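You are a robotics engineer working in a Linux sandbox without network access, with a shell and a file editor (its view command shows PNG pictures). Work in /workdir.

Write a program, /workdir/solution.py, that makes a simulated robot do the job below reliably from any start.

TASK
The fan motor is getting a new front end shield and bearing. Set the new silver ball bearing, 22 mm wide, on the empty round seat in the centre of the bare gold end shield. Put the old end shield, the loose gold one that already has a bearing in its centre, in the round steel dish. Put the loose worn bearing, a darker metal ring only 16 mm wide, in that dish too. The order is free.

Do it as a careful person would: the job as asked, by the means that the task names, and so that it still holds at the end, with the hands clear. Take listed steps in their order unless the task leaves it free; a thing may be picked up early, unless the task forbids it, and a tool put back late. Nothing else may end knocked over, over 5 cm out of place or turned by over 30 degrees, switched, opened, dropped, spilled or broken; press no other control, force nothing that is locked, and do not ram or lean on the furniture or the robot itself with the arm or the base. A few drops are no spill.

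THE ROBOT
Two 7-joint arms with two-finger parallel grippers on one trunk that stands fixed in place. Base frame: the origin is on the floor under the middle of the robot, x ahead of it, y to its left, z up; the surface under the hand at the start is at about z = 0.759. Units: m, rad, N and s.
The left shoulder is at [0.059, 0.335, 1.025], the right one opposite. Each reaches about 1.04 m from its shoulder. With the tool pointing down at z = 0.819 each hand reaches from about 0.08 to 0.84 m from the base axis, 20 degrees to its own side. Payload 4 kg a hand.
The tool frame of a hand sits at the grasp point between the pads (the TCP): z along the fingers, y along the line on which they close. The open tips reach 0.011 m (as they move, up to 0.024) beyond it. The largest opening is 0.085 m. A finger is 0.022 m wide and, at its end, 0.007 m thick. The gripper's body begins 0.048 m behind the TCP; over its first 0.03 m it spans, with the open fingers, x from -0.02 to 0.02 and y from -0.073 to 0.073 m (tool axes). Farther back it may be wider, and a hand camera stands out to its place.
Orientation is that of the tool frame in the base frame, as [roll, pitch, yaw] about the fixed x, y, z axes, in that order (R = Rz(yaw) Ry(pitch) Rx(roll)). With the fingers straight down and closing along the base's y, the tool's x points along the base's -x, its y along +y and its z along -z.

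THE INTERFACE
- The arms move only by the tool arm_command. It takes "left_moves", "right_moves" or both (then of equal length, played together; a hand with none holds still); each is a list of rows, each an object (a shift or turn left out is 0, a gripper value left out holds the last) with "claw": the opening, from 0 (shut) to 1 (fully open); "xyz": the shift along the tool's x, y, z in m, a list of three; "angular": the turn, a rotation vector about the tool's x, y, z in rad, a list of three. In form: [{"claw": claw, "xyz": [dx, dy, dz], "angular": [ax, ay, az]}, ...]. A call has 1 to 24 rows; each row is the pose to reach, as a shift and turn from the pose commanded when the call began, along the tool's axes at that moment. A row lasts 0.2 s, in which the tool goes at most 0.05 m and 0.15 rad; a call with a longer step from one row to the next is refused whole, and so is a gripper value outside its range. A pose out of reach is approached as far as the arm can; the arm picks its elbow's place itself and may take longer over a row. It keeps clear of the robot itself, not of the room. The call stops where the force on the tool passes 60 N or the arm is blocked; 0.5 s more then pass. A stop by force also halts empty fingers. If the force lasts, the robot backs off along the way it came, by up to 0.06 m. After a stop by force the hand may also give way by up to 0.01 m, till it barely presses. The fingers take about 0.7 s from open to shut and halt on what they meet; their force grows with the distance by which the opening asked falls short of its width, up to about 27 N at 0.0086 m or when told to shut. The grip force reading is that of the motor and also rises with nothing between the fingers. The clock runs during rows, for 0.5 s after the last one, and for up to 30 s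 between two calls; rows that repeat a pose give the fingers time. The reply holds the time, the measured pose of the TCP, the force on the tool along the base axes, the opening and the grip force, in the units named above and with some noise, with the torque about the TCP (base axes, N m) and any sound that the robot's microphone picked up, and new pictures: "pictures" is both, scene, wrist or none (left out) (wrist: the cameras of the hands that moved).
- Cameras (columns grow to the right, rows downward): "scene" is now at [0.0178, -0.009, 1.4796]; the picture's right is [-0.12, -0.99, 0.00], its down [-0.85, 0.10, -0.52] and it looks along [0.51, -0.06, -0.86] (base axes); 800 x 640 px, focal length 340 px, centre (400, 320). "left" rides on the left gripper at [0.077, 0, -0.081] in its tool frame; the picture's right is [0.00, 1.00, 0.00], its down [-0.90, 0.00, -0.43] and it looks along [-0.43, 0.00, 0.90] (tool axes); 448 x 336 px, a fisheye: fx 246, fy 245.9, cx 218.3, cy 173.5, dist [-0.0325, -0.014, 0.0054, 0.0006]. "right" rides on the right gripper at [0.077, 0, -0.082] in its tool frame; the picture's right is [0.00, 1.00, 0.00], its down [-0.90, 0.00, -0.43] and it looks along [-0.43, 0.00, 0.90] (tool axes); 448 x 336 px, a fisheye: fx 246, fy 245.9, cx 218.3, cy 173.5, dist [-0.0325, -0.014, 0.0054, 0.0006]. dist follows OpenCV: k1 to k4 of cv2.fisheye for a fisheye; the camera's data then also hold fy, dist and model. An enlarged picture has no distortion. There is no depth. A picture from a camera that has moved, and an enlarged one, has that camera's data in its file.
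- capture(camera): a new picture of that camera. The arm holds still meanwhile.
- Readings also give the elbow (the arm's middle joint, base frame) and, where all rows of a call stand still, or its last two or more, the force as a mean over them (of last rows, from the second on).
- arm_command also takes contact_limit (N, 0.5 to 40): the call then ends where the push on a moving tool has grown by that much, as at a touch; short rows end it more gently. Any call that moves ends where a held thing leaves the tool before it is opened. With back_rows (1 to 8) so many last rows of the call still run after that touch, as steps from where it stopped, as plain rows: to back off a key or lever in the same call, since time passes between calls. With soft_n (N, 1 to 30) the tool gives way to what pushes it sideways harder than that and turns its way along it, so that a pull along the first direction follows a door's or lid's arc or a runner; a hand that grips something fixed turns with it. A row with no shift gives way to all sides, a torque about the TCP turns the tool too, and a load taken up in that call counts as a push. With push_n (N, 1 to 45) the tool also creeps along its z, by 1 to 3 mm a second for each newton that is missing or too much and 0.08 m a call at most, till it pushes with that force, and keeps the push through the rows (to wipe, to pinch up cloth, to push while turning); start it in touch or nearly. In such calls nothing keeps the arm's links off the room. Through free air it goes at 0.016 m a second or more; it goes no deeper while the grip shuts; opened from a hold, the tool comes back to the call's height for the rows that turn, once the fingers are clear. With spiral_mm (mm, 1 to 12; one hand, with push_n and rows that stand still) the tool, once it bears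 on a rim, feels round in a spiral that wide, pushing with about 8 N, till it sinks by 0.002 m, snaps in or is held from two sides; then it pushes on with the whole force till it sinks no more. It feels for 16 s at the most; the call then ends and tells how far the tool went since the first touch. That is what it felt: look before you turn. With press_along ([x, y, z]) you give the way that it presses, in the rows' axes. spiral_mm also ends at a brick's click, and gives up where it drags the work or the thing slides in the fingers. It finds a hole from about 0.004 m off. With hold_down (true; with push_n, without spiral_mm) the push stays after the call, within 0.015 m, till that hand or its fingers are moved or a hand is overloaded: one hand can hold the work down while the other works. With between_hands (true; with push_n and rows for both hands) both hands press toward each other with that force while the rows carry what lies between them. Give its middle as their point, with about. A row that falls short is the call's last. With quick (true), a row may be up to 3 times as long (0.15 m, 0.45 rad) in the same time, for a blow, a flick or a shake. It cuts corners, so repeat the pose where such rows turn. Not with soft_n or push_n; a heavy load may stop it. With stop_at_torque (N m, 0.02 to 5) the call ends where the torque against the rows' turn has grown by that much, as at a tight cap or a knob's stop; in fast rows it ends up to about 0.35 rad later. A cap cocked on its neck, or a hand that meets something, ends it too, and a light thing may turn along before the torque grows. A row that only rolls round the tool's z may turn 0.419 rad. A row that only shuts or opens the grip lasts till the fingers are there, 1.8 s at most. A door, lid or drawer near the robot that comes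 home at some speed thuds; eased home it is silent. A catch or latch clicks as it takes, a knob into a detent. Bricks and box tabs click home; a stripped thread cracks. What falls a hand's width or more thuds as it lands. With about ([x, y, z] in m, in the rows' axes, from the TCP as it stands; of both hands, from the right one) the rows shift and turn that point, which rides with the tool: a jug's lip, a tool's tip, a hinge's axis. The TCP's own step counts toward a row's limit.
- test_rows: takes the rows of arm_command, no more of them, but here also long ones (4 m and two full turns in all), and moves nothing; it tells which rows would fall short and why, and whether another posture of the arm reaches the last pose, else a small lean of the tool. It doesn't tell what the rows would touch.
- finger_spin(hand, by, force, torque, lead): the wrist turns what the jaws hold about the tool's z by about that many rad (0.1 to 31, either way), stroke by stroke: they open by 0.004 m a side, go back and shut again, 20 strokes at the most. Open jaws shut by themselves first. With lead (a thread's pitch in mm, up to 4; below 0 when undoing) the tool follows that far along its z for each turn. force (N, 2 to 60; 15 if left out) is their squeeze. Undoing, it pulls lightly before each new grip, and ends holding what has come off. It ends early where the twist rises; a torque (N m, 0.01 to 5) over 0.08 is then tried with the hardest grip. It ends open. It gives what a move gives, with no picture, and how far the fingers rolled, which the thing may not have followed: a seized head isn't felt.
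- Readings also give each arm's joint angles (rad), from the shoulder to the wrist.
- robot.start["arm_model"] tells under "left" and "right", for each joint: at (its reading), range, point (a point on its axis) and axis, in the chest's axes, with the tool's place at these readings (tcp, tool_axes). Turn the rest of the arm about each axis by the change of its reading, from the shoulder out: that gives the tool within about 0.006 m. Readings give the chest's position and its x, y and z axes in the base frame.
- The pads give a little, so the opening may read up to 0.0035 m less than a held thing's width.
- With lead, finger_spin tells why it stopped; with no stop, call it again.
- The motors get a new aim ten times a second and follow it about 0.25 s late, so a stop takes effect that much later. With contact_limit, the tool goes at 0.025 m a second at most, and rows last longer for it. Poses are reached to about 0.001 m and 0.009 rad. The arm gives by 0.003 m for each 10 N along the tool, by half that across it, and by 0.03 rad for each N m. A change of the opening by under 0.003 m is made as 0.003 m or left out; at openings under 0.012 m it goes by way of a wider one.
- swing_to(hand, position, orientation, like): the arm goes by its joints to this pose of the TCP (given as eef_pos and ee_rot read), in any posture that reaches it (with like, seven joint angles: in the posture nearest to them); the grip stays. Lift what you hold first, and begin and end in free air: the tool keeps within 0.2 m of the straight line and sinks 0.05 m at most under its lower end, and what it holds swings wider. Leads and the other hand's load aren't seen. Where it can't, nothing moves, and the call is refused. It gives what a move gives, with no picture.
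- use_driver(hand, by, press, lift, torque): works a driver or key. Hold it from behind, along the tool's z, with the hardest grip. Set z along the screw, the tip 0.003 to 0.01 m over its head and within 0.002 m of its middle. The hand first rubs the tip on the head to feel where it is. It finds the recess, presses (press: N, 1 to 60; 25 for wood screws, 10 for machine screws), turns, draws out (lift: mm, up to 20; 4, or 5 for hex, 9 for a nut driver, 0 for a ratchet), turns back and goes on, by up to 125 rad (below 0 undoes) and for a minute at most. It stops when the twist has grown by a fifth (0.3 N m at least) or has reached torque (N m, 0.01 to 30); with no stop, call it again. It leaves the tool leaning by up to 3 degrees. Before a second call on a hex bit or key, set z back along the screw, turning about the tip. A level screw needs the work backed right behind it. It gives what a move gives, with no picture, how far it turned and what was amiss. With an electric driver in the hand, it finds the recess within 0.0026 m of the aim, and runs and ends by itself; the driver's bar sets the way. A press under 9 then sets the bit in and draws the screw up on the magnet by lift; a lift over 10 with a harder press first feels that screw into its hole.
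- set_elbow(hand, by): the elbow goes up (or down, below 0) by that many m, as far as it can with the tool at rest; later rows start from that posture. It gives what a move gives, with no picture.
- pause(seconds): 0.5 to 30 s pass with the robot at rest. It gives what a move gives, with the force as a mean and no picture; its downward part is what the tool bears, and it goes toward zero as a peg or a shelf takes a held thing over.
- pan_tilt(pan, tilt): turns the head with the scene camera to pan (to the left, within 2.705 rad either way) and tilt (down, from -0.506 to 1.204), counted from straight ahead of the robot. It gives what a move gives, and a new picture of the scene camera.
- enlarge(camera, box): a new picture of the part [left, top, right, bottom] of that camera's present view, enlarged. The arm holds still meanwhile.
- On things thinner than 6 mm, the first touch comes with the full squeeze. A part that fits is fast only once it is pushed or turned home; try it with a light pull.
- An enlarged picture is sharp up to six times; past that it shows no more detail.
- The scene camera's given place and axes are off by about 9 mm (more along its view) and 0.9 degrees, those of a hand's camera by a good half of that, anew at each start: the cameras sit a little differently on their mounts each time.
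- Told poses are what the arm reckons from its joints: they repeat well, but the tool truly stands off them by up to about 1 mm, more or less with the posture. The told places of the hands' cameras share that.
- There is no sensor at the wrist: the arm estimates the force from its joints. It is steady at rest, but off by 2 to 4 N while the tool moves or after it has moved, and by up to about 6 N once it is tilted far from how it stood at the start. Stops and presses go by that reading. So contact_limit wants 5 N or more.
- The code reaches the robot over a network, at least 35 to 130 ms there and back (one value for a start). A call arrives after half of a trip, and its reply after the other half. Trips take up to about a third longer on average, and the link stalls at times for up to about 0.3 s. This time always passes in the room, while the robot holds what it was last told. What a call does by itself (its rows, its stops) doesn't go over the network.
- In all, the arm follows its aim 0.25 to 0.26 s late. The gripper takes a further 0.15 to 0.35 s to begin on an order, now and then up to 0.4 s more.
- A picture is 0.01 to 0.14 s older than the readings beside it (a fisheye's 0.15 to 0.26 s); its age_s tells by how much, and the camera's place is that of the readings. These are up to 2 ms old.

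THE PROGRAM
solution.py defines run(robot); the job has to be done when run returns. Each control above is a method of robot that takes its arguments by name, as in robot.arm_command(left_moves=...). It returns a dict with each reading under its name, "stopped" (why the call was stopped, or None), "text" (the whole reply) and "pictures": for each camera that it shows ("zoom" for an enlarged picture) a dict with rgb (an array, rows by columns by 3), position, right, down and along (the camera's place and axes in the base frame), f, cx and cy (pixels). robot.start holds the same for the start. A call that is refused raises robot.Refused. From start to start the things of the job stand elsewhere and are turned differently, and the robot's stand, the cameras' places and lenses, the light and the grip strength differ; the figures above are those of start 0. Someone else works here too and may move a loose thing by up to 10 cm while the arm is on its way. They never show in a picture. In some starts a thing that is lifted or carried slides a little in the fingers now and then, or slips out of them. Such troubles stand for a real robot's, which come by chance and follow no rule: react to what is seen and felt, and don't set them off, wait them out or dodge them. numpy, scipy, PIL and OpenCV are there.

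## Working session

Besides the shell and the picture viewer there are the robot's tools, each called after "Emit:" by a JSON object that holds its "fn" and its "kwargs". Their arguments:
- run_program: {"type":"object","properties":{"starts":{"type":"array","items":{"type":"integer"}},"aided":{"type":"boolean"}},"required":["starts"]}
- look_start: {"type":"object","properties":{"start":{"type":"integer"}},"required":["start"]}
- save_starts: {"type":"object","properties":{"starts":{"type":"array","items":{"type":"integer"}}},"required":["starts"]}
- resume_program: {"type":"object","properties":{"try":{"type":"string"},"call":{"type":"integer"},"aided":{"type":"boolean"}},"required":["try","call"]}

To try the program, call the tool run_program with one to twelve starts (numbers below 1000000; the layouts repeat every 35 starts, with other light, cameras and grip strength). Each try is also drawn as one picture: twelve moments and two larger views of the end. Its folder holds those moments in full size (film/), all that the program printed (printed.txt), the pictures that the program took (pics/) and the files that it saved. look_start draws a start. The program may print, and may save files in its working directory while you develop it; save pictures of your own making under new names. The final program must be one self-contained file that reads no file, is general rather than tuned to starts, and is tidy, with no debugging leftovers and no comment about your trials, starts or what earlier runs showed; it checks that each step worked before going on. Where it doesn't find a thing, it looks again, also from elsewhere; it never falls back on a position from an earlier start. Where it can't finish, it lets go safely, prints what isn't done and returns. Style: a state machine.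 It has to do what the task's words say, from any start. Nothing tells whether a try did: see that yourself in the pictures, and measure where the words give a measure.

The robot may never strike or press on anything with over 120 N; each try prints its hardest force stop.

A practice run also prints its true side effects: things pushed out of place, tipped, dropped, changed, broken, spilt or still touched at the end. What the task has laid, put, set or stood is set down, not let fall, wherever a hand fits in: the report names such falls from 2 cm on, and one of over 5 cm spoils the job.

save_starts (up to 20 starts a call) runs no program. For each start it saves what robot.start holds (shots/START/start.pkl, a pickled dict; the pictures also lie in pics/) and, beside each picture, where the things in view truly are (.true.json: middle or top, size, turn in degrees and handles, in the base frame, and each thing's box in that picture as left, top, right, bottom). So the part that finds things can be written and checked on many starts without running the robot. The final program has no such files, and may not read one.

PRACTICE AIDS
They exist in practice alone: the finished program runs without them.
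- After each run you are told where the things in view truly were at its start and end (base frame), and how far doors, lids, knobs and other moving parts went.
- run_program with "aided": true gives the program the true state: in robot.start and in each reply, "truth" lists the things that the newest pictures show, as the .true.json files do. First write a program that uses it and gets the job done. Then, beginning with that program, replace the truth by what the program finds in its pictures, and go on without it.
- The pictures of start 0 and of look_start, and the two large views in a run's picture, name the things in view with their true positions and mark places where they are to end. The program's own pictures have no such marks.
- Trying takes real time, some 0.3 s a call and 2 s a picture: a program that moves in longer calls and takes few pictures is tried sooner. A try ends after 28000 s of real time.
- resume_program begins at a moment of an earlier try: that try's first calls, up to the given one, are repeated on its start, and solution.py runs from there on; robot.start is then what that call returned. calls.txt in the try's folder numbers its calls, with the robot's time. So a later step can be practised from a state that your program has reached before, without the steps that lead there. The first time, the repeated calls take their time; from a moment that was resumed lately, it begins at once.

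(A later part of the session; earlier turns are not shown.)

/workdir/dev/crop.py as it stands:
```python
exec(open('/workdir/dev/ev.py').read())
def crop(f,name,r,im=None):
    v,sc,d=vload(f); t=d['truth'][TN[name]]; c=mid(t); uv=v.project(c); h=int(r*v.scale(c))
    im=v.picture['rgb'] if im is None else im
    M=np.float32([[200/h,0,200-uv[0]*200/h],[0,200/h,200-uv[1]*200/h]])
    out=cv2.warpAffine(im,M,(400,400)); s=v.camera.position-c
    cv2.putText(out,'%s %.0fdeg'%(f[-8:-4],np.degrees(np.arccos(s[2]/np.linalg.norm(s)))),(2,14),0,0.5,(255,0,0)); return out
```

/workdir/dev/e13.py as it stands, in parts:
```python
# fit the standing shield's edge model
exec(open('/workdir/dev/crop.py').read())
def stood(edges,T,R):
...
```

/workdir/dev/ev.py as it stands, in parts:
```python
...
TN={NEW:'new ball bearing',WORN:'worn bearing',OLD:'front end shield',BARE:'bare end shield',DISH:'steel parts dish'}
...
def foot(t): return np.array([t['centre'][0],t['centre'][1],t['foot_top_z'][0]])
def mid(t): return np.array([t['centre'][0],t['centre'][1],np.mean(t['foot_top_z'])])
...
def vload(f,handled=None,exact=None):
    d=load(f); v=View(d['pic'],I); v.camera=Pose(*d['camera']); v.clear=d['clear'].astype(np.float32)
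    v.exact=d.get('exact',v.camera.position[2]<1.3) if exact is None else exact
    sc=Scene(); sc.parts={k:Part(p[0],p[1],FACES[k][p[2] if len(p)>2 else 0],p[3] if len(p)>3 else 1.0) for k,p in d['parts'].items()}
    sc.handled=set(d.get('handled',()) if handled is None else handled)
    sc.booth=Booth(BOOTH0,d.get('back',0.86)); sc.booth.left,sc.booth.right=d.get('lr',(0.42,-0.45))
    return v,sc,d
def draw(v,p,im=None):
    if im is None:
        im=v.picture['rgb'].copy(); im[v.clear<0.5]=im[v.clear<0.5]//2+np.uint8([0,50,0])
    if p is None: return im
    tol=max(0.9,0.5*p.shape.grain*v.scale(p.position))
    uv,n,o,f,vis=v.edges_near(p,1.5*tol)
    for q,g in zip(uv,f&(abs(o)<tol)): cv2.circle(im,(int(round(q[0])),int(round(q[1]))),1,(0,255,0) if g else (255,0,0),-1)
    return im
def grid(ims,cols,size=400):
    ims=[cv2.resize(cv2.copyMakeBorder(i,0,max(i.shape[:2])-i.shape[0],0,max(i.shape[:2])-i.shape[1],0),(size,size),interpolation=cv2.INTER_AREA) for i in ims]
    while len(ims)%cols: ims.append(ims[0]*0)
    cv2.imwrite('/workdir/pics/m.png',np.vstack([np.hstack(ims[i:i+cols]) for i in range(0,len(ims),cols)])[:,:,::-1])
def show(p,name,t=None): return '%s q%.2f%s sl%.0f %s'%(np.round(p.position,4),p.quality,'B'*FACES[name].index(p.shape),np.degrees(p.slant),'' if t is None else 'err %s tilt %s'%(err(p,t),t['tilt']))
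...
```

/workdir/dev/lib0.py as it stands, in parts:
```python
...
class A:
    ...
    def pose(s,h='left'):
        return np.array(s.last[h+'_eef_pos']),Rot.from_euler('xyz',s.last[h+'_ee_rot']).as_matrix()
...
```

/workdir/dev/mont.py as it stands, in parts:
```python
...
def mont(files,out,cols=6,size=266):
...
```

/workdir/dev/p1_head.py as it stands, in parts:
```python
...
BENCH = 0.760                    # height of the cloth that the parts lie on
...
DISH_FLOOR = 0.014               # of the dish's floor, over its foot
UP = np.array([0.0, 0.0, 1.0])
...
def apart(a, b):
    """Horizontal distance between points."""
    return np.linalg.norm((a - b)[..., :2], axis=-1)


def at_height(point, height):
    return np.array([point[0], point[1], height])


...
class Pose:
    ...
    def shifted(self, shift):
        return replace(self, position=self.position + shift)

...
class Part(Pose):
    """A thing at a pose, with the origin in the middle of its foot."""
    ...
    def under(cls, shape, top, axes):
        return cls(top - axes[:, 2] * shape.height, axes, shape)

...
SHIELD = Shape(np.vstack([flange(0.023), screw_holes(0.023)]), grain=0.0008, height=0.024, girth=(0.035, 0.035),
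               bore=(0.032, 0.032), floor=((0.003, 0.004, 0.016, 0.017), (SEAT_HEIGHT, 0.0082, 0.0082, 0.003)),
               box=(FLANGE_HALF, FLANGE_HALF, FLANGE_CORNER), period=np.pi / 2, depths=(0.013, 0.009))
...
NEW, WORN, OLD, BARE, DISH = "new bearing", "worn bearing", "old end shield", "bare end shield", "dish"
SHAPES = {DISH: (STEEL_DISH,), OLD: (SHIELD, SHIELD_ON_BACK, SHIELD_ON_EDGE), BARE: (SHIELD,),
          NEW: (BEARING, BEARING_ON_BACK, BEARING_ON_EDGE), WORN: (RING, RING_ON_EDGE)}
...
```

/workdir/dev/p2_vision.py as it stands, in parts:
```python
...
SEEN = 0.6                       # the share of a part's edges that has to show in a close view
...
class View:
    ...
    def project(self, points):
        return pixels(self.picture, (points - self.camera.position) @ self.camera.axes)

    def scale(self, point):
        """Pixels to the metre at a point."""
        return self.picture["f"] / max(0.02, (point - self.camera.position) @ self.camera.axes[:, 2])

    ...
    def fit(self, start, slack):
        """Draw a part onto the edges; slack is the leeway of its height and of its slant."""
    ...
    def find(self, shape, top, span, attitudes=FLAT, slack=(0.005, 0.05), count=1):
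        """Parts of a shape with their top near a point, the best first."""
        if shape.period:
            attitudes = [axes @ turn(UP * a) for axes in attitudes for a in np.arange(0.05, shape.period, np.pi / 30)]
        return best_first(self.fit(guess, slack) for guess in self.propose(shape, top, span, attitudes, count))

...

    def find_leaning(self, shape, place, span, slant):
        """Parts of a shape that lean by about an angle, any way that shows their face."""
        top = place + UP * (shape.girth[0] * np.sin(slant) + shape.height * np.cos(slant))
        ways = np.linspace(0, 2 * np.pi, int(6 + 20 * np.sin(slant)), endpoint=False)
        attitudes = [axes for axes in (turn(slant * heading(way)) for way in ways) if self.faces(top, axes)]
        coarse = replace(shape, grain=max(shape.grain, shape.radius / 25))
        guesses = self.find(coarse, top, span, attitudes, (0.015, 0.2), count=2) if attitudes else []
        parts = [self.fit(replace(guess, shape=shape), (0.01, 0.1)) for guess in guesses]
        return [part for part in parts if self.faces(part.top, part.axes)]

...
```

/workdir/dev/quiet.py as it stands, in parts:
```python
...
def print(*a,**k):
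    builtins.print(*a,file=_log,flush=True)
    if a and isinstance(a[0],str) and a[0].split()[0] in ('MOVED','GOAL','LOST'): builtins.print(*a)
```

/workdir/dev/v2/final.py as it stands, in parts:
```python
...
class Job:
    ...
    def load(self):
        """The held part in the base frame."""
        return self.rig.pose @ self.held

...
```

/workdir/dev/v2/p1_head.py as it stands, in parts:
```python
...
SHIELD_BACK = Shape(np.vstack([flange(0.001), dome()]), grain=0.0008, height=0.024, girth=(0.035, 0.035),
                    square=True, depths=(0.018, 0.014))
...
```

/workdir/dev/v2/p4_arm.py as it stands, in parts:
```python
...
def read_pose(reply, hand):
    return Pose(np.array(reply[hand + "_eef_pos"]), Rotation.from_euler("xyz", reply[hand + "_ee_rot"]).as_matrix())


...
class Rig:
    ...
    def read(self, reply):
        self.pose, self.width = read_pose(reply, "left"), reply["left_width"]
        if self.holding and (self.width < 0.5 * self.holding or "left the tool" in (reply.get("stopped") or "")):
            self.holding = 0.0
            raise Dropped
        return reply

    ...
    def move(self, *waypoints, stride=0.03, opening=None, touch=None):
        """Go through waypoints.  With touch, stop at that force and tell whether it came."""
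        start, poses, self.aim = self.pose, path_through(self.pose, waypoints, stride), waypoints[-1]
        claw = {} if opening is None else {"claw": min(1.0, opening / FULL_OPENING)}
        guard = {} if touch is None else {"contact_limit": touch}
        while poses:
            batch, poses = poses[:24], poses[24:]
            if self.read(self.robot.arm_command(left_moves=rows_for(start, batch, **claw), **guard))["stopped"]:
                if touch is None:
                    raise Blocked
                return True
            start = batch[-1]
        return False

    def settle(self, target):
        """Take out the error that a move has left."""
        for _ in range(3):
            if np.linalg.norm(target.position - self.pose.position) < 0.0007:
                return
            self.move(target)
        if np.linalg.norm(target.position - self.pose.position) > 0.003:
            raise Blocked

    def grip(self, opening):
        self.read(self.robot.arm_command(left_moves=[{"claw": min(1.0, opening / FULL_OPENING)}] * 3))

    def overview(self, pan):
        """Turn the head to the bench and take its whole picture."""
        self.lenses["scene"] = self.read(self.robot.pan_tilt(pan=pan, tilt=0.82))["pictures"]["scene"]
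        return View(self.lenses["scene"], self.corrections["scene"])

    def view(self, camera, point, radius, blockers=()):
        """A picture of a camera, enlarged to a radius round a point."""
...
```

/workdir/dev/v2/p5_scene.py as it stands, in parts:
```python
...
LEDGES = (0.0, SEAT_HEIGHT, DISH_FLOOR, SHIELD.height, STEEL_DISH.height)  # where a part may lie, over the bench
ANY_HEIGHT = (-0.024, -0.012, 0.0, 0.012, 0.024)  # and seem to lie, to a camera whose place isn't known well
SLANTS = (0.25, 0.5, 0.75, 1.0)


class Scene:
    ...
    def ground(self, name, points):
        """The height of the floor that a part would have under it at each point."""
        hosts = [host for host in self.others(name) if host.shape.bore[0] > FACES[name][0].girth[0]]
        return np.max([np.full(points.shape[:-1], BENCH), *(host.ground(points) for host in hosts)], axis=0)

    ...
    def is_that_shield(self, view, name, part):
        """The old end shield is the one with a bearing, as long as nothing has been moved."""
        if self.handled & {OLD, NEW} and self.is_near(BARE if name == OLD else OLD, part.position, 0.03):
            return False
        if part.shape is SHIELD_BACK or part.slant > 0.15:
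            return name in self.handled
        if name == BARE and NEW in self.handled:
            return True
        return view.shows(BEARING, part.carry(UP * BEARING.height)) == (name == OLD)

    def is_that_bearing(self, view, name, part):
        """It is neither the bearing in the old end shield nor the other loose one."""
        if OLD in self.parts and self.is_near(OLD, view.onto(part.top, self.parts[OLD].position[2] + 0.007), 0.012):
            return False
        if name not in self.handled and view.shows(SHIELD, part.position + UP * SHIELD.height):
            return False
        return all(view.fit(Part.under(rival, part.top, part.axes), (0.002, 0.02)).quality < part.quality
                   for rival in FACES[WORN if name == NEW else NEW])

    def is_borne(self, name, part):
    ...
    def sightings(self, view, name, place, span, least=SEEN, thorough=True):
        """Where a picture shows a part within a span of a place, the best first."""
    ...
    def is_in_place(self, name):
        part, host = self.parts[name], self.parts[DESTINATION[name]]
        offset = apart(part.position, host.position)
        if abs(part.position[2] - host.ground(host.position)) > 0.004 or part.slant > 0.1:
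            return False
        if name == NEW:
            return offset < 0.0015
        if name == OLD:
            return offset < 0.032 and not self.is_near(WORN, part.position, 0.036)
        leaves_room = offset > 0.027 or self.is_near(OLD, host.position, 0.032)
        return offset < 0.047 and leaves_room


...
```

```bash
cd /workdir && cat dev/p6_job.py; cat dev/trace.py dev/ev.py dev/build.sh dev/inj.py
```

```text
# --------------------------------------------------------- the state machine

class State(Enum):
    PREPARE = auto()
    SURVEY = auto()
    CALIBRATE = auto()
    CHOOSE = auto()
    INSPECT = auto()
    GRASP = auto()
    CARRY = auto()
    SET_DOWN = auto()
    LAY_ASIDE = auto()
    SEARCH = auto()
    RECOVER = auto()
    LEAVE = auto()
    END = auto()


class Job:
    MOST_STEPS = 150
    MOST_TRIES = 10              # to take one part
    MOST_SEARCHES = 5            # for one part
    MOST_MISSES = 3              # of the floor under a held part
    CRUISE = BENCH + 0.085       # the empty hand travels with its TCP at least this high

    def __init__(self, robot):
        self.robot = robot
        self.rig = Rig(robot)
        self.scene = Scene()
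        self.planner = Planner(self.scene)
        self.name = None         # the part in work
        self.held = None         # that part in the tool frame
        self.origin = None       # where it was taken from
        self.misses = 0          # how often it has not come to rest since
        self.wanted = None       # the part that is missing
        self.checked = set()     # parts seen in their places since the hand last moved one
        self.given_up = {}       # parts, and why; likewise
        self.tries, self.searches = Counter(), Counter()

    def run(self):
        state = State.PREPARE
        for step in range(self.MOST_STEPS + 10):
            if step >= self.MOST_STEPS:
                state = State.LEAVE
            try:
                state = getattr(self, state.name.lower())()
            except Missing as missing:
                self.wanted = missing.args[0]
                state = State.LAY_ASIDE if self.rig.holding else State.SEARCH
            except Dropped:
                self.scene.note(self.name, Part(at_height(self.load().position, BENCH), shape=self.held.shape))
                state = State.RECOVER
            except (Blocked, self.robot.Refused):
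                self.planner.failures.append(self.rig.aim)
                state = State.RECOVER if self.scene.booth else State.SURVEY
            if state is State.END:
                break
        for name, host in DESTINATION.items():
            if name not in self.checked:
                reason = self.given_up.get(name, "too many steps")
                print(f"Not done: the {name} isn't seen in its place in the {host}: {reason}.")

    # Moving and looking

    def load(self):
        """The held part in the base frame."""
        return self.rig.pose @ self.held

    def doorway(self):
        return replace(Rig.PARKED, position=np.array([Rig.PARKED.position[0], self.scene.booth.left - 0.22, 0.99]))

    def travel(self, target, opening=FULL_OPENING):
        """Take the empty hand up, across and down to a pose."""
        here = self.rig.pose
        if apart(here.position, Rig.PARKED.position) < 0.03:
            here = self.doorway()
        level = max(here.position[2], target.position[2], self.CRUISE)
        self.rig.move(here.raised_to(level), target.raised_to(level), target, opening=opening)

    def park(self):
        if apart(self.rig.pose.position, Rig.PARKED.position) > 0.03:
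            self.travel(self.doorway())
            self.rig.move(Rig.PARKED)

    def head_views(self, pan):
        """Enlarged pictures of the booth's floor, each with the place that it shows."""
        self.park()
        self.rig.overview(pan)
        places = [np.array([0.72, self.scene.booth.across(share), BENCH]) for share in (0.27, 0.73)]
        return [(self.rig.view("scene", place, 0.22), place) for place in places]

    def look(self, name, span):
        """Measure a part from where the hand is; tell whether it shows near its last place."""
        last = self.scene.parts[name]
        view = self.rig.view("left", last.top, last.shape.radius + span, [self.load().hull()] if self.rig.holding else [])
        seen = self.scene.sightings(view, name, last.position, span)
        if seen:
            self.scene.note(name, seen[0])
        return bool(seen)

    def visit(self, name, sides=(0.0, 0.6)):
        """Go and measure a part from above."""
        last = self.scene.parts.get(name)
        for side in sides if last else ():
            self.travel(self.planner.vantage(last.top, self.rig.mount, 0.2 + 0.4 * last.shape.radius, side))
            if self.look(name, 0.04 if last.quality else 0.07):
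                return
        raise Missing(name)

    def measure_hold(self):
        """See how the part sits in the fingers; it may have slid."""
        load, slack = self.load(), (0.005, 0.1)
        view = self.rig.view("left", load.top, load.shape.radius + 0.012)
        seen = [view.fit(load, slack)]
        if seen[0].quality < WELL_SEEN:
            pivoted = [turn(angle * self.rig.pose.axes[:, 1]) @ load.axes for angle in (-0.4, -0.2, 0.0, 0.2, 0.4)]
            seen = best_first(seen + view.find(load.shape, load.top, 0.012, pivoted, slack, count=2))
        if seen[0].quality > 0.8 * SEEN:
            self.held = self.rig.pose.inverse() @ seen[0]

    def lift(self, toward, way=UP):
        """Raise the part, or the fingers that left it, over the things on the line to a point."""
        level = self.planner.level(self.name, np.linspace(self.load().position, toward, 20))
        self.rig.move(self.rig.pose.shifted(way * max(0.01, level - self.load().hull()[:, 2].min())), stride=0.012)

    def carry_to(self, tool):
        """Bring the held part over the place that it has with the tool at a pose."""
        here, there = self.load(), tool @ self.held
        path = self.planner.route(self.name, here.position, at_height(there.position, here.position[2]))
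        path[:, 2] = max(self.planner.level(self.name, path), here.position[2] - 0.002)
        count = int(np.clip(apart(here.position, there.position) / 0.017, 1, 20))
        spin = here.step_to(there)[1]
        stations = [Pose(path[round(k * (len(path) - 1) / count)], here.axes @ turn(spin * k / count))
                    for k in range(1, count + 1)]
        self.rig.move(*(station @ self.held.inverse() for station in stations))

    def put_on(self, spots):
        """Lower the part by feel onto one of some spots, and let go if it comes to rest where it should."""
        self.measure_hold()
        stance = self.planner.release(self.name, self.held, self.rig.holding, spots)
        self.carry_to(stance.tool)
        near = stance.tool.shifted(0.008 * UP)
        touched = self.rig.move(near, stride=0.005, touch=8)
        if not touched:
            self.rig.settle(near)
            touched = self.rig.move(stance.tool.shifted(-0.012 * UP), stride=0.002, touch=6)
        rests = touched and abs(self.rig.pose.position[2] - stance.tool.position[2]) < 0.004
        if rests or self.misses >= 2 * self.MOST_MISSES:
            self.scene.note(self.name, self.load())
            self.rig.holding = 0.0
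            self.rig.grip(stance.opening)
        else:
            self.misses += 1
            self.planner.failures.append(stance.tool)
        self.lift(self.load().position)

    # The states; each returns the next one

    def prepare(self):
        self.rig.make_ready()
        return State.SURVEY

    def survey(self):
        """Find the booth's walls and the parts, roughly, with the head camera."""
        self.scene.booth = Booth(self.rig.overview(0.0), back=0.7)
        views = self.head_views(0.0)
        for name in FACES:
            seen = best_first(part for view, place in views
                              for part in self.scene.sightings(view, name, place, 0.22, least=0.4))
            if seen:
                self.scene.note(name, seen[0])
        return State.CALIBRATE

    def calibrate(self):
        """Learn how the cameras sit on their mounts, from views of the new bearing."""
        if NEW not in self.scene.parts:
            raise Missing(NEW)
        rough, sightings = self.scene.parts[NEW], []
        for distance, side, tilt in ((0.27, 0.0, 0.25), (0.17, 0.6, 0.25), (0.17, -0.6, 0.25), (0.17, 0.0, 0.55)):
            top, span = self.scene.parts[NEW].top, 0.025 if sightings else 0.05
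            self.travel(self.planner.vantage(top, self.rig.mount, distance, side, tilt))
            view = self.rig.view("left", top, BEARING.radius + span)
            seen = best_first(part for rise in ANY_HEIGHT
                              for part in view.find(BEARING, top + UP * rise, span, slack=(0.03, 1e-4)))
            if not seen or seen[0].quality < SEEN or not self.scene.could_be(view, NEW, seen[0]):
                raise Missing(NEW)
            sightings.append((camera_pose(view.picture), view.camera.inverse().carry(seen[0].top)))
            correction, top, misfit = mount_correction(sightings)
            if misfit > 0.0006:
                raise Missing(NEW)
            self.rig.corrections["left"] = correction
            self.scene.parts[NEW] = replace(seen[0], position=at_height(top, BENCH))
        self.rig.calibrated = True
        shift = (self.scene.parts[NEW].position - rough.position) * [1, 1, 0]
        if np.linalg.norm(shift) < 0.04:
            self.rig.corrections["scene"] = Pose(shift @ camera_pose(self.rig.lenses["scene"]).axes)
            head = View(self.rig.lenses["scene"], self.rig.corrections["scene"])
            self.scene.booth = Booth(head, self.scene.booth.back + shift[0])
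            for name in set(self.scene.parts) - {NEW}:
                self.scene.parts[name] = self.scene.parts[name].shifted(shift)
        return State.CHOOSE

    def choose(self):
        """Go on with the part in work, then with any other that isn't yet seen in its place."""
        if not self.rig.calibrated and self.searches[NEW] <= self.MOST_SEARCHES and NEW not in self.given_up:
            return State.CALIBRATE
        for name in (self.name, *DESTINATION):
            if name and name not in self.checked and name not in self.given_up:
                self.name = name
                return State.INSPECT
        return State.LEAVE

    def inspect(self):
        """Measure the part and its destination; it is to be taken unless it lies there."""
        name, parts = self.name, self.scene.parts
        self.visit(DESTINATION[name])
        host = parts[DESTINATION[name]]
        if not (self.scene.is_near(name, host.position, host.shape.bore[0]) and self.look(name, 0.025)):
            self.visit(name)
        if self.scene.is_in_place(name):
            self.checked.add(name)
        elif self.tries[name] >= self.MOST_TRIES:
            self.given_up[name] = "it could not be taken or would not stay"
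        else:
            return State.GRASP
        return State.CHOOSE

    def grasp(self):
        """Come down along the fingers, look again just short of the part, and take it."""
        name, before = self.name, self.scene.parts[self.name]
        stance = self.planner.grasp(name)
        if stance is None:
            self.given_up[name] = "there is no room to take it"
            return State.CHOOSE
        self.tries[name] += 1
        back = stance.tool.axes[:, 2] / stance.tool.axes[2, 2]
        self.travel(stance.tool.shifted(0.06 * back), stance.opening)
        touched = self.rig.move(stance.tool.shifted((before.shape.height + 0.006) * back), stride=0.005, touch=8)
        if not touched:
            if not self.look(name, 0.012) or apart(self.scene.parts[name].top, before.top) > 0.005:
                self.rig.move(stance.tool.shifted(0.06 * back))
                return State.INSPECT
            stance.tool = stance.tool.shifted(self.scene.parts[name].top - before.top)
            touched = self.rig.move(stance.tool, stride=0.003, touch=8)
        self.scene.handled.add(name)
        if not touched:
            self.rig.settle(stance.tool)
            self.rig.grip(0.0)
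            if abs(self.rig.width - stance.width) < 0.004:
                return self.take_up(stance)
            self.rig.grip(stance.opening)
        self.planner.failures.append(stance.tool)
        self.rig.move(self.rig.pose.shifted(0.06 * back), stride=0.015)
        return State.INSPECT

    def take_up(self, stance):
        part = self.scene.parts[self.name]
        self.held, self.origin, self.misses = stance.tool.inverse() @ part, part.position, 0
        self.rig.holding = stance.width
        self.checked.clear()
        self.given_up.clear()
        self.lift(self.scene.parts[DESTINATION[self.name]].position, self.planner.way_out(self.name, stance, self.held))
        return State.CARRY

    def carry(self):
        """Bring the part over its destination, and make sure that this is still there."""
        name, host = self.name, DESTINATION[self.name]
        self.carry_to(self.planner.release(name, self.held, self.rig.holding, self.planner.spots(name)).tool)
        before = self.scene.parts[host].position
        if not (self.look(host, 0.02) or self.look(host, 0.12)):
            raise Missing(host)
        return State.SET_DOWN if self.scene.is_near(host, before, 0.01) else State.CARRY

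    def set_down(self):
        self.put_on(self.planner.spots(self.name))
        if not self.rig.holding:
            return State.CHOOSE
        return State.CARRY if self.misses < self.MOST_MISSES else State.LAY_ASIDE

    def lay_aside(self):
        """Free the hand, so that it can look at everything anew."""
        self.put_on(self.planner.free_spots(self.name, self.origin))
        if self.rig.holding:
            return State.LAY_ASIDE
        self.name = None
        return State.CHOOSE

    def search_views(self, name, last):
        """Pictures from more and more places, each with the place and the span that it shows."""
        around = [] if last is None else [last.position + [x, y, 0.0] for x, y in product((0.05, -0.05), repeat=2)]
        sweep = [np.array([x, self.scene.booth.across(share), BENCH])
                 for x, share in product((0.55, 0.7, 0.85, 0.42), (0.14, 0.38, 0.62, 0.86))]
        for places, pan in ((around, 0.0), (sweep, 0.15)):
            for place in (at_height(place, BENCH) for place in places):
                self.travel(self.planner.vantage(place, self.rig.mount, 0.3))
                yield self.rig.view("left", place, 0.09 + FACES[name][0].radius), place, 0.09
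            for view, place in self.head_views(pan):
                yield view, place, 0.22

    def search(self):
        """Look for a missing part, and check each lead from close by."""
        name = self.wanted
        self.searches[name] += 1
        last = self.scene.parts.pop(name, None)
        for view, place, span in self.search_views(name, last) if self.searches[name] <= self.MOST_SEARCHES else ():
            for lead in self.scene.sightings(view, name, place, span, least=0.45, thorough=view.exact)[:2]:
                self.scene.parts[name] = lead
                try:
                    self.visit(name, sides=(0.0,))
                    return State.CHOOSE
                except Missing:
                    del self.scene.parts[name]
        for part, host in DESTINATION.items():
            if name in (part, host):
                self.given_up[part] = f"the {name} was not found"
        return State.CHOOSE

    def recover(self):
        """After a slip or a collision: rise clear."""
        here = self.rig.pose
        if self.rig.holding:
            self.misses += 1
            self.lift(self.origin)
            return State.LAY_ASIDE
        self.rig.move(here.raised_to(max(here.position[2] + 0.01, self.CRUISE)), stride=0.015)
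        return State.CHOOSE

    def leave(self):
        """Let go of anything still held, and take the hand out of the booth."""
        if self.rig.holding:
            self.lay_aside()
            return State.LEAVE
        self.park()
        return State.END


def run(robot):
    Job(robot).run()


# ---- development tracing (not part of the final program)
import pickle, builtins
_log = open('log.txt', 'w')
def L(*a):
    builtins.print(*a, file=_log); _log.flush()
_TN={NEW:'new ball bearing',WORN:'worn bearing',OLD:'front end shield',BARE:'bare end shield',DISH:'steel parts dish'}
INJECT = {}
def _inject(s, f, kw):
    job = s.job; rig = job.rig
    plan = INJECT.get(s.key, {})
    if not rig.holding or 'left_moves' not in kw or not plan.get(job.name) or 'xyz' not in kw['left_moves'][0]: return f(**kw)
    d = plan[job.name][0]; host = job.scene.parts[DESTINATION[job.name]].position
    at = lambda r: (rig.pose @ Pose(np.array(r['xyz']), turn(r['angular'])) @ job.held).position
    rows = kw['left_moves']; prev = {'xyz': [0, 0, 0], 'angular': [0, 0, 0]}
    for i, r in enumerate(rows):
        if apart(at(r), host) <= d and at(r)[2] > BENCH + 0.033:
            for u in np.linspace(0.1, 1, 10):
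                q = {c: list(np.array(prev[c]) * (1 - u) + u * np.array(r[c])) for c in ('xyz', 'angular')}
                if apart(at(q), host) <= d: break
            plan[job.name].pop(0)
            f(left_moves=rows[:i] + [q]); f(left_moves=[{'claw': min(1, (rig.holding + 0.008) / 0.085)}] * 2)
            rep = f(left_moves=[{'claw': 0.0}] * 2); L('   INJECTED drop', job.name, d, np.round(at(q), 4)); _seq.append('[inj %.3f]' % d)
            return rep
        prev = r
    return f(**kw)
class _Proxy:
    def __init__(s, robot):
        s._r = robot; s.start = robot.start; s.Refused = robot.Refused; s.truth = {}; s.n = 0; s.t = 0; s.job = None
    def __getattr__(s, k):
        f = getattr(s._r, k)
        def g(**kw):
            s.n += 1
            try: rep = _inject(s, f, kw) if k == 'arm_command' and INJECT else f(**kw)
            except s._r.Refused as e:
                L('   REFUSED', k, str(e)[:200]); builtins.print('REFUSED', k, str(e)[:100]); raise
            for t in rep.get('truth') or []: s.truth[t['name']] = t
            s.t = rep.get('t', s.t); s.rep = rep
            if k in ('arm_command', 'swing_to'):
                L('   #%d t%.1f' % (s.n, s.t), k[:3], len(kw.get('left_moves', [])), kw.get('contact_limit', ''), np.round(rep['left_eef_pos'], 4), 'rot', np.round(rep['left_ee_rot'][1:], 2), 'w', rep['left_width'], 'f', np.round(rep['left_ft_force']), 'q6 %.2f' % rep['left_joint angles'][5], 'el', np.round(rep['left_elbow'], 2), str(rep['stopped'] or '')[:110])
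            return rep
        return g
def _wrap(cls, name, after):
    f = getattr(cls, name)
    def g(self, *a, **k):
        r = f(self, *a, **k); after(self, r, *a, **k); return r
    setattr(cls, name, g)
def _err(name, pose):
    t = _P.truth.get(_TN[name])
    if not t: return ''
    return 'err %s tilt %s' % (np.round(1000 * (pose.carry(UP * FACES[name][0].height / 2) - [t['centre'][0], t['centre'][1], np.mean(t['foot_top_z'])]), 1), t.get('tilt'))
def _view(self, v, camera, point, radius, blockers=()):
    pickle.dump({'pic': v.picture, 'camera': (v.camera.position, v.camera.axes), 'clear': v.clear.astype(bool), 'truth': _P.truth, 'point': point,
                 'exact': v.exact, 'handled': set(_P.job.scene.handled), 'back': _P.job.scene.booth.back, 'lr': (_P.job.scene.booth.left, _P.job.scene.booth.right),
                 'parts': {k: (p.position, p.axes, FACES[k].index(p.shape), p.quality) for k, p in _P.job.scene.parts.items()}}, open('v%03d.pkl' % _P.n, 'wb'))
    L('   view v%03d' % _P.n, camera, np.round(point, 3), round(radius, 3))
_wrap(Rig, 'view', _view)
_wrap(Scene, 'sightings', lambda s, r, view, name, *a, **k: L('   see', name, *['%s q%.2f%s sl%.0f %s' % (np.round(p.position, 4), p.quality, 'B' * FACES[name].index(p.shape), np.degrees(p.slant), _err(name, p)) for p in r[:2]]))
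_wrap(Planner, 'grasp', lambda s, r, name: L('   grasp plan NONE') if r is None else L('   grasp plan', name, 'w %.3f' % r.width, 'cost %.1f' % r.cost, 'open %.3f' % r.opening, np.round(r.tool.position, 4), 'tilt %.0f az %.0f' % (180 - np.degrees(r.tool.slant), np.degrees(r.tool.yaw))))
_wrap(Planner, 'release', lambda s, r, name, *a: L('   release plan', name, 'cost %.1f' % r.cost, 'open %.3f' % r.opening, np.round(r.tool.position, 4), 'tilt %.0f az %.0f' % (180 - np.degrees(r.tool.slant), np.degrees(r.tool.yaw))))
_wrap(Job, 'measure_hold', lambda s, r: L('   hold', np.round(s.held.position * 1000, 1), 'q%.2f' % s.held.quality, 'slant %.1f' % np.degrees((s.rig.pose @ s.held).slant), _err(s.name, s.rig.pose @ s.held)))
_mc = mount_correction
def mount_correction(sightings):
    r = _mc(sightings); L('   mount', np.round(r[0].position * 1000, 1), np.round(np.degrees(Rotation.from_matrix(r[0].axes).as_rotvec()), 2), 'misfit %.2f' % (r[2] * 1000), _err(NEW, Pose(r[1] - 0.007 * UP))); return r
_seq = []
def _state(name):
    f = getattr(Job, name)
    def g(self):
        L('==', name.upper(), self.name, 't%.0f' % _P.t, '#%d' % _P.n)
        if name in ('grasp', 'search', 'lay_aside', 'calibrate'): _seq.append(name[:3] + ':' + str(self.wanted if name == 'search' else self.name)[:3])
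        try: return f(self)
        except Exception as e:
            L('   !!', type(e).__name__, e.args); _seq.append('%s(%s#%d)' % (type(e).__name__, name, _P.n)); raise
    setattr(Job, name, g)
for _s in State:
    if _s is not State.END: _state(_s.name.lower())
def run(robot):
    global _P
    _P = _Proxy(robot); job = _P.job = Job(_P)
    _P.key = _KEYS.get(tuple(np.round(robot.start['left_eef_pos'], 3)))
    job.run()
    L('booth', job.scene.booth.left, job.scene.booth.right, job.scene.booth.back)
    p = job.scene.parts
    builtins.print(' '.join(_seq[:40]), 't%.0f' % _P.t, 'seat off %.1f' % (1000 * apart(p[NEW].position, p[BARE].position)) if NEW in p and BARE in p else '')
import pickle,glob,time,sys,re
exec(open('/workdir/dev/final.py').read())
TN={NEW:'new ball bearing',WORN:'worn bearing',OLD:'front end shield',BARE:'bare end shield',DISH:'steel parts dish'}
def load(pat): return pickle.load(open(sorted(glob.glob(pat))[0],'rb'))
def foot(t): return np.array([t['centre'][0],t['centre'][1],t['foot_top_z'][0]])
def mid(t): return np.array([t['centre'][0],t['centre'][1],np.mean(t['foot_top_z'])])
def err(p,t): return np.round(1000*(p.carry(UP*p.shape.height/2)-mid(t)),1)
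I=Pose(np.zeros(3))
s=pickle.load(open('/workdir/shots/0/start.pkl','rb'))
MOUNT=read_pose(s,'left').inverse()@camera_pose(s['pictures']['left'])
BOOTH0=View(s['pictures']['scene'],I)
def vload(f,handled=None,exact=None):
    d=load(f); v=View(d['pic'],I); v.camera=Pose(*d['camera']); v.clear=d['clear'].astype(np.float32)
    v.exact=d.get('exact',v.camera.position[2]<1.3) if exact is None else exact
    sc=Scene(); sc.parts={k:Part(p[0],p[1],FACES[k][p[2] if len(p)>2 else 0],p[3] if len(p)>3 else 1.0) for k,p in d['parts'].items()}
    sc.handled=set(d.get('handled',()) if handled is None else handled)
    sc.booth=Booth(BOOTH0,d.get('back',0.86)); sc.booth.left,sc.booth.right=d.get('lr',(0.42,-0.45))
    return v,sc,d
def draw(v,p,im=None):
    if im is None:
        im=v.picture['rgb'].copy(); im[v.clear<0.5]=im[v.clear<0.5]//2+np.uint8([0,50,0])
    if p is None: return im
    tol=max(0.9,0.5*p.shape.grain*v.scale(p.position))
    uv,n,o,f,vis=v.edges_near(p,1.5*tol)
    for q,g in zip(uv,f&(abs(o)<tol)): cv2.circle(im,(int(round(q[0])),int(round(q[1]))),1,(0,255,0) if g else (255,0,0),-1)
    return im
def grid(ims,cols,size=400):
    ims=[cv2.resize(cv2.copyMakeBorder(i,0,max(i.shape[:2])-i.shape[0],0,max(i.shape[:2])-i.shape[1],0),(size,size),interpolation=cv2.INTER_AREA) for i in ims]
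    while len(ims)%cols: ims.append(ims[0]*0)
    cv2.imwrite('/workdir/pics/m.png',np.vstack([np.hstack(ims[i:i+cols]) for i in range(0,len(ims),cols)])[:,:,::-1])
def show(p,name,t=None): return '%s q%.2f%s sl%.0f %s'%(np.round(p.position,4),p.quality,'B'*FACES[name].index(p.shape),np.degrees(p.slant),'' if t is None else 'err %s tilt %s'%(err(p,t),t['tilt']))
def plan(r): return 'NONE' if r is None else 'cost %.1f w %.3f open %.3f %s tilt %.0f az %.0f'%(r.cost,r.width,r.opening,np.round(r.tool.position,4),180-np.degrees(r.tool.slant),np.degrees(r.tool.yaw))
#!/bin/bash
# build.sh [final]
cd /workdir; cat dev/p1_head.py dev/p2_vision.py dev/p3_hand.py dev/p4_arm.py dev/p5_scene.py dev/p6_job.py > dev/final.py
if [ "$1" = final ]; then cp dev/final.py solution.py; else cat dev/final.py dev/trace.py dev/keys.py $2 > solution.py; fi
python3 -c "import ast;ast.parse(open('solution.py').read())"; wc -l dev/final.py
INJECT = {
 10: {OLD: [0.100]},
 11: {OLD: [0.105]},
 12: {OLD: [0.092]},
 13: {OLD: [0.058]},
}
```

```bash
cd /workdir && ls runs | tail -30; python3 - <<'E'
import json,glob
t=json.load(open(sorted(glob.glob('shots/0/pics/*scene*.true.json'))[0]))
for k in (t if isinstance(t,list) else t.get('things',t)):
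    print(k['name'],k.get('centre'),k.get('foot_top_z'),k.get('size'))
E
grep -h -o "el \[[^]]*\]" runs/013_start22/log.txt | awk '{print $NF}' | tr -d ']' | tr '\n' ' '; echo; grep -h -o "el \[[^]]*\]" runs/014_start12/log.txt | sed 's/ *\]//' | awk '{print $NF}' | tr '\n' ' '; cat dev/e9.py dev/e10.py
```

```text
010_start5
010_start6
010_start8
010_start9
011_start10
011_start11
011_start12
011_start13
011_start14
011_start18
012_start19
012_start21
012_start22
012_start23
012_start24
012_start25
012_start26
012_start28
012_start29
012_start30
012_start32
012_start34
013_start22
013_start26
013_start32
013_start7
014_start10
014_start11
014_start12
014_start13
worn bearing [0.727, 0.192, 0.763] [0.76, 0.766] [0.016, 0.016, 0.006]
steel parts dish [0.615, -0.12, 0.781] [0.76, 0.802] [0.15, 0.146, 0.042]
front end shield [0.74, 0.101, 0.772] [0.76, 0.784] [0.071, 0.071, 0.024]
dish None None [0.094, 0.094]
new ball bearing [0.572, 0.2, 0.763] [0.76, 0.767] [0.022, 0.022, 0.007]
bearing seat None None [0.024, 0.024]
bare end shield [0.582, 0.099, 0.772] [0.76, 0.784] [0.071, 0.071, 0.024]
left front guard clip [0.748, 0.292, 0.838] None None
motor cover [0.814, 0.236, 0.865] [0.785, 0.946] [0.099, 0.099, 0.134]
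plain yoke clamp [0.668, -0.021, 0.763] [0.76, 0.767] [0.027, 0.014, 0.007]
motor cowl [0.851, 0.205, 0.815] [0.794, 0.836] [0.097, 0.097, 0.022]
right front guard clip [0.854, 0.122, 0.815] None None
1.43 1.44 1.44 1.35 1.31 1.28 1.34 1.28 1.31 1.32 1.28 1.27 1.27 1.27 1.27  1.21 1.21 1.19 1.19 1.19 1.21 1.26 1.26 1.29 1.27 1.24 1.21 1.21 1.24 1.25 1.26 1.24 1.24 1.24 1.24 1.24 1.26 1.27 1.27 1.36 1.36 1.27 1.25 1.24 1.24 1.26 1.24 1.24 1.23 1.23 1.23 1.24 1.36 1.27 1.27 1.44 1.44 
1.41 1.44 1.44 1.3 1.29 1.26 1.33 1.25 1.28 1.3 1.25 1.24 1.24 1.24 1.24 1.24 1.27 1.28 1.28 1.25 1.28 1.27 1.29 1.28 1.36 1.34 1.44 1.44 1.37 1.27 1.25 1.15 1.44 1.43 1.42 1.39 1.31 1.39 1.37 1.32 1.26 1.29 1.29 1.23 1.26 1.23 1.44 1.44 1.42 1.4 1.37 1.45 1.42 1.34 1.23 1.26 1.16 1.26 1.26 1.24 1.28 1.26 1.24 1.24 1.25 1.26 1.23 1.2 1.2 1.23 1.24 1.25 1.24 1.25 1.22 1.27 1.25 1.33 1.32 1.24 1.32 1.28 1.25 1.22 1.22 1.26 1.17 1.17 1.16 1.16 1.15 1.15 1.17 1.24 1.24 1.45 1.42 1.36 1.27 1.33 1.25 1.43 1.42 1.39 1.32 1.38 1.37 1.32 1.26 1.28 1.28 1.26 1.23 1.44 1.44 1.3 1.3 1.38 1.25 1.25 1.15 1.14 1.11 1.11 1.12 1.11 1.09 1.08 1.08 1.11 1.11 1.1 1.1 1.1 1.1 1.1 1.11 1.1 1.08 1.08 1.08 1.1 1.11 1.12 1.12 1.13 1.14 1.15 1.15 1.26 1.32 1.23 1.24 1.44 1.42 1.34 1.23 1.27 1.21 1.43 1.42 1.39 1.32 1.38 1.37 1.35 1.32 1.26 1.29 1.29 1.26 1.23 1.44 1.44 1.33 1.33 1.4 1.27 1.29 1.18 1.19 1.11 1.13 1.13 1.14 1.16 1.15 1.15 1.17 1.16 1.13 1.1 1.09 1.09 1.11 1.11 1.11 1.11 1.11 1.1 1.1 1.1 1.1 1.08 1.08 1.08 1.1 1.1 1.11 1.11 1.12 1.13 1.14 1.14 1.22 1.32 1.24 1.24 1.44 1.42 1.35 1.21 1.26 1.21 1.33 1.43 1.42 1.39 1.32 1.39 1.37 1.35 1.32 1.26 1.29 1.29 1.26 1.23 1.44 1.44 1.41 1.35 1.44 1.44 1.32 1.31 1.22 1.23 1.22 1.32 1.32 1.21 1.19 1.18 1.18 1.2 1.18 1.18 1.17 1.17 1.16 1.16 1.18 1.32 1.22 1.43 1.44 1.33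 1.22 1.18 1.31 1.23 1.41 1.41 1.37 1.3 1.34 1.35 1.3 1.24 1.25 1.26 1.24 1.21 1.42 1.44 1.41 1.34 1.42 1.44 1.33 1.23 1.25 1.23 1.22 1.43 1.44 exec(open('/workdir/dev/ev.py').read())
cv2.setNumThreads(1)
ALL=(WORN,OLD,NEW)
C=[('011_start11',42,WORN),('011_start11',142,OLD),('011_start11',154,OLD),('011_start11',157,OLD),('011_start11',170,OLD),('011_start11',173,OLD),
('011_start11',230,NEW),('011_start11',234,NEW),('011_start11',247,NEW),('011_start11',256,NEW),('011_start12',66,OLD),('011_start12',247,NEW),
('011_start13',61,OLD),('011_start13',64,OLD),('011_start13',168,NEW),('011_start13',172,NEW),('011_start18',62,OLD),('012_start32',115,NEW),('012_start32',119,NEW),('012_start32',128,NEW)]
ims=[]
for r,k,name in C[int(sys.argv[1])::2]:
    f='runs/%s/v%03d.pkl'%(r,k)
    if not glob.glob(f): print(f,'none'); continue
    v,sc,d=vload(f,handled=ALL[:ALL.index(name)+1]); t=d['truth'][TN[name]]
    span=min(0.09,max(0.025,apart(d['point'],foot(t))+0.015))
    sc.parts.pop(name,None)
    t0=time.time(); seen=sc.sightings(v,name,at_height(d['point'],BENCH),span,least=0.45); t1=time.time()
    out='%s %d %s span %.3f %.0fs: '%(r,k,name,span,t1-t0)+(' || '.join(show(p,name,t) for p in seen[:2]) or 'NOT SEEN tilt %s'%t['tilt'])
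    if seen:
        sc.parts[name]=seen[0]; g=Planner(sc).grasp(name); out+='\n      inplace %s plan %s %.0fs'%(sc.is_in_place(name),plan(g),time.time()-t1)
    print(out,flush=True); ims.append(draw(v,seen[0] if seen else None))
pickle.dump(ims,open('/tmp/ims%s.pkl'%sys.argv[1],'wb'))
exec(open('/workdir/dev/ev.py').read())
cv2.setNumThreads(1)
ALL=(WORN,OLD,NEW)
for r in sorted(glob.glob('runs/012_*'))[int(sys.argv[1])::2]:
    done=set()
    for f in sorted(glob.glob(r+'/v*.pkl')):
        v,sc,d=vload(f,handled=ALL); T=d['truth']
        if not v.exact or len(T)<5 or v.clear.mean()<0.8: continue
        for host,name in ((BARE,NEW),(BARE,WORN),(DISH,WORN),(DISH,NEW),(OLD,WORN),(OLD,NEW)):
            if TN[host] not in T or TN[name] not in T or host not in sc.parts: continue
            h=foot(T[TN[host]])
            if (host,name) in done or apart(d['point'],h)>0.01 or apart(foot(T[TN[name]]),h)<0.08 or apart(sc.parts[host].position,h)>0.01: continue
            if host==BARE and apart(foot(T[TN[NEW]]),h)<0.05: continue
            done.add((host,name)); keep=sc.parts.pop(name,None)
            t0=time.time(); seen=sc.sightings(v,name,at_height(h,BENCH),0.04,least=0.4)
            if keep is not None: sc.parts[name]=keep
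            print(f[9:],host[:4],name[:4],'%.0fs'%(time.time()-t0),' || '.join('q%.2f%s sl%.0f r%.0f z%.3f'%(p.quality,'B'*FACES[name].index(p.shape),np.degrees(p.slant),1000*apart(p.position,h),p.position[2]) for p in seen[:3]),flush=True)
```

```bash
cd /workdir && python3 - <<'E'
import re
def sub(path, old, new, count=1):
    s=open(path).read()
    assert s.count(old)>=1, (path, old)
    if count==1: assert s.count(old)==1, (path, old, s.count(old))
    open(path,'w').write(s.replace(old,new))

p='dev/p4_arm.py'
sub(p,'''        self.pose, self.width = read_pose(reply, "left"), reply["left_width"]
''','''        self.pose, self.width, self.elbow = read_pose(reply, "left"), reply["left_width"], reply["left_elbow"][2]
''')
sub(p,'''            start = batch[-1]
        return False

    def settle(self, target):
        """Take out the error that a move has left."""
        for _ in range(3):
            if np.linalg.norm(target.position - self.pose.position) < 0.0007:
                return
            self.move(target)
        if np.linalg.norm(target.position - self.pose.position) > 0.003:
            raise Blocked
''','''            start = batch[-1]
            if np.linalg.norm(start.position - self.pose.position) > 0.015:
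                raise Blocked
        return False

    def settle(self, target):
        """Take out the error that a move has left."""
        for _ in range(3):
            error = target.position - self.pose.position
            if np.linalg.norm(error) < 0.0007:
                return
            self.move(target.shifted(-0.3 * error))
        if np.linalg.norm(target.position - self.pose.position) > 0.003:
            raise Blocked

    def raise_elbow(self):
        """Keep the elbow well over the walls of the booth."""
        if self.elbow < 1.18:
            self.read(self.robot.set_elbow(hand="left", by=0.15))
''')

p='dev/p5_scene.py'
s=open(p).read().replace('FACES','SHAPES'); open(p,'w').write(s)
sub(p,'if part.shape is SHIELD_BACK or part.slant > 0.15:','if part.shape is not SHIELD or part.slant > 0.15:')
sub(p,'''        return all(view.fit(Part.under(rival, part.top, part.axes), (0.002, 0.02)).quality < part.quality
                   for rival in SHAPES[WORN if name == NEW else NEW])
''','''        return all(view.fit(Part.under(rival, part.top, part.axes), (0.002, 0.02)).quality < part.quality
                   for rival in SHAPES[WORN if name == NEW else NEW] if rival.stands == part.shape.stands)
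''')
sub(p,'''        faces = SHAPES[name] if handled else SHAPES[name][:1]
        rises = ANY_HEIGHT if not view.exact else LEDGES if handled else (0.0,)
        if last is not None and last.slant > 0.1:
            yield view.find(last.shape, last.top, span, (last.axes,), (0.01, 0.1))
        yield [part for shape, rise in product(faces, rises) for part in
               view.find(shape, at_height(place, BENCH + rise + shape.height), span, count=2 + int(span / 0.05))]
        for slant in SLANTS if handled and thorough else ():
            yield [part for shape, rise in product(faces, (0.0, DISH_FLOOR))
                   for part in view.find_leaning(shape, at_height(place, BENCH + rise), span, slant)]
''','''        lying = [shape for shape in SHAPES[name] if not shape.stands] if handled else SHAPES[name][:1]
        rises = ANY_HEIGHT if not view.exact else LEDGES if handled else (0.0,)
        if last is not None and (last.slant > 0.1 or last.shape.stands):
            yield [view.fit(last, (0.01, 0.1)), *view.find(last.shape, last.top, span, (last.axes,), (0.01, 0.1))]
        yield [part for shape, rise in product(lying, rises) for part in
               view.find(shape, at_height(place, BENCH + rise + shape.height), span, count=2 + int(span / 0.05))]
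        if not (handled and thorough):
            return
        count = int(np.ceil(span / TILE))
        ticks = (2 * np.arange(count) + 1 - count) * TILE
        tiles = [place + [x, y, 0.0] for x, y in product(ticks, ticks)]
        yield [part for shape, tile in product(SHAPES[name][len(lying):], tiles)
               for part in view.find_standing(shape, at_height(tile, self.ground(name, tile)), TILE)]
        for slant in SLANTS:
            yield [part for shape in lying
                   for part in view.find_leaning(shape, at_height(place, BENCH + 0.008), span, slant)]
''')
sub(p,'''SLANTS = (0.25, 0.5, 0.75, 1.0)
''','''SLANTS = (0.25, 0.5, 0.75, 1.0)
TILE = 0.02                      # the span within which a standing part looks much the same
''')
sub(p,'''        if abs(part.position[2] - host.ground(host.position)) > 0.004 or part.slant > 0.1:
            return False
''','''        sunk = abs(part.position[2] - host.ground(host.position)) < 0.004
        if part.shape.righted or part.slant > 0.1 or not sunk:
            return False
''')
p='dev/p2_vision.py'
sub(p,'''    def find_leaning(self''','''    def find_standing(self, shape, foot, span):
        """Parts of a shape that stand on their edge near a point."""
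        coarse = replace(shape, grain=max(shape.grain, shape.radius / 25))
        guesses = self.find(coarse, foot + UP * shape.height, span, slack=(0.008, 0.05))
        return [self.fit(replace(guess, shape=shape), (0.005, 0.05)) for guess in guesses]

    def find_leaning(self''')
for p in ('dev/p6_job.py','dev/trace.py','dev/ev.py','dev/e10.py','dev/e7.py','dev/mont.py','dev/crop.py'):
    s=open(p).read().replace('FACES','SHAPES'); open(p,'w').write(s)
E
sed -i "s/'B' \* SHAPES\[name\].index(p.shape)/tag(p.shape)/; s/'B'\*SHAPES\[name\].index(p.shape)/tag(p.shape)/" dev/trace.py dev/ev.py dev/e10.py
sed -i "s/^INJECT = {}/INJECT = {}\ndef tag(s): return 'E' if s.stands else 'B' if s.righted else ''/" dev/trace.py
sed -i "s/^I=Pose/def tag(s): return 'E' if s.stands else 'B' if s.righted else ''\nI=Pose/" dev/ev.py
dev/build.sh dev
cat > dev/e11.py <<'E'
exec(open('/workdir/dev/ev.py').read())
cv2.setNumThreads(1)
ALL=(WORN,OLD,NEW)
C=[('014_start13',k,OLD) for k in (69,72,75,81,84,87)]+[('014_start12',k,WORN) for k in (45,48,51,57,108)]
ims=[]
for r,k,name in C:
    f='runs/%s/v%03d.pkl'%(r,k)
    v,sc,d=vload(f); t=d['truth'][TN[name]]
    span=min(0.09,max(0.025,apart(d['point'],foot(t))+0.015))
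    sc.parts.pop(name,None)
    t0=time.time(); seen=sc.sightings(v,name,at_height(d['point'],BENCH),span,least=0.4); t1=time.time()
    out='%s %d %s span %.3f %.0fs: '%(r,k,name,span,t1-t0)+(' || '.join(show(p,name,t)+' yaw %.0f'%np.degrees(p.yaw) for p in seen[:2]) or 'NOT SEEN tilt %s'%t['tilt'])
    print(out,flush=True); im=draw(v,seen[0] if seen else None)
    c=v.project(mid(t)); h=int(v.scale(mid(t))*(0.07 if name==OLD else 0.025)); im=cv2.copyMakeBorder(im,h,h,h,h,0); c=np.clip(c,0,np.array(im.shape[1::-1])-2*h-1).astype(int)
    ims.append(im[c[1]:c[1]+2*h,c[0]:c[0]+2*h])
grid(ims,4,380)
E
python3 dev/e11.py
```

```text
1276 dev/final.py
014_start13 69 old end shield span 0.034 7s: [ 0.6248 -0.1519  0.774 ] q0.62E sl0 err [ 0.8  1.1 -0. ] tilt 87 yaw -131
014_start13 72 old end shield span 0.055 9s: [ 0.6249 -0.1513  0.774 ] q0.61E sl0 err [ 0.9  1.7 -0. ] tilt 87 yaw -131
014_start13 75 old end shield span 0.055 9s: [ 0.6034 -0.0602  0.76  ] q0.43E sl0 err [-20.6  92.8 -14. ] tilt 87 yaw -178 || [ 0.6536 -0.1336  0.774 ] q0.41E sl0 err [29.6 19.4 -0. ] tilt 87 yaw -142
014_start13 81 old end shield span 0.066 9s: [ 0.6263 -0.153   0.7795] q0.63E sl1 err [2.1 0.8 5.5] tilt 87 yaw -131
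014_start13 84 old end shield span 0.090 14s: [ 0.6157 -0.1429  0.7777] q0.61E sl1 err [-7.8  9.9  3.7] tilt 87 yaw -132 || [ 5.321e-01 -6.000e-04  7.650e-01] q0.49E sl8 err [-87.2 152.4  -9.3] tilt 87 yaw 0
014_start13 87 old end shield span 0.066 10s: [ 0.5325 -0.0991  0.7653] q0.54E sl7 err [-87.1  53.8  -9. ] tilt 87 yaw 0 || [ 0.625 -0.152  0.774] q0.51E sl0 err [ 1.  1. -0.] tilt 87 yaw -131
014_start12 45 worn bearing span 0.047 2s: [0.8156 0.0915 0.76  ] q0.67E sl0 err [-0.4 -0.5 -0. ] tilt 90 yaw 44
014_start12 48 worn bearing span 0.047 2s: [0.8159 0.0914 0.76  ] q0.59E sl0 err [-0.1 -0.6 -0. ] tilt 90 yaw 44
014_start12 51 worn bearing span 0.060 4s: [0.8159 0.0921 0.76  ] q0.77E sl0 err [-0.1  0.1  0. ] tilt 90 yaw 42 || [0.8837 0.1715 0.7716] q0.66E sl2 err [67.5 79.4 11.6] tilt 90 yaw 116
014_start12 57 worn bearing span 0.090 4s: [0.8156 0.0913 0.7566] q0.86E sl1 err [-0.3 -0.6 -3.4] tilt 90 yaw 41 || [0.6637 0.0509 0.76  ] q0.53E sl0 err [-152.3  -41.1    0. ] tilt 90 yaw 57
014_start12 108 worn bearing span 0.049 3s: [0.9064 0.1396 0.76  ] q0.62E sl0 err [90.4 47.6  0. ] tilt 90 yaw 106 || [0.8162 0.0918 0.76  ] q0.56E sl0 err [ 0.2 -0.2 -0. ] tilt 90 yaw 42
```

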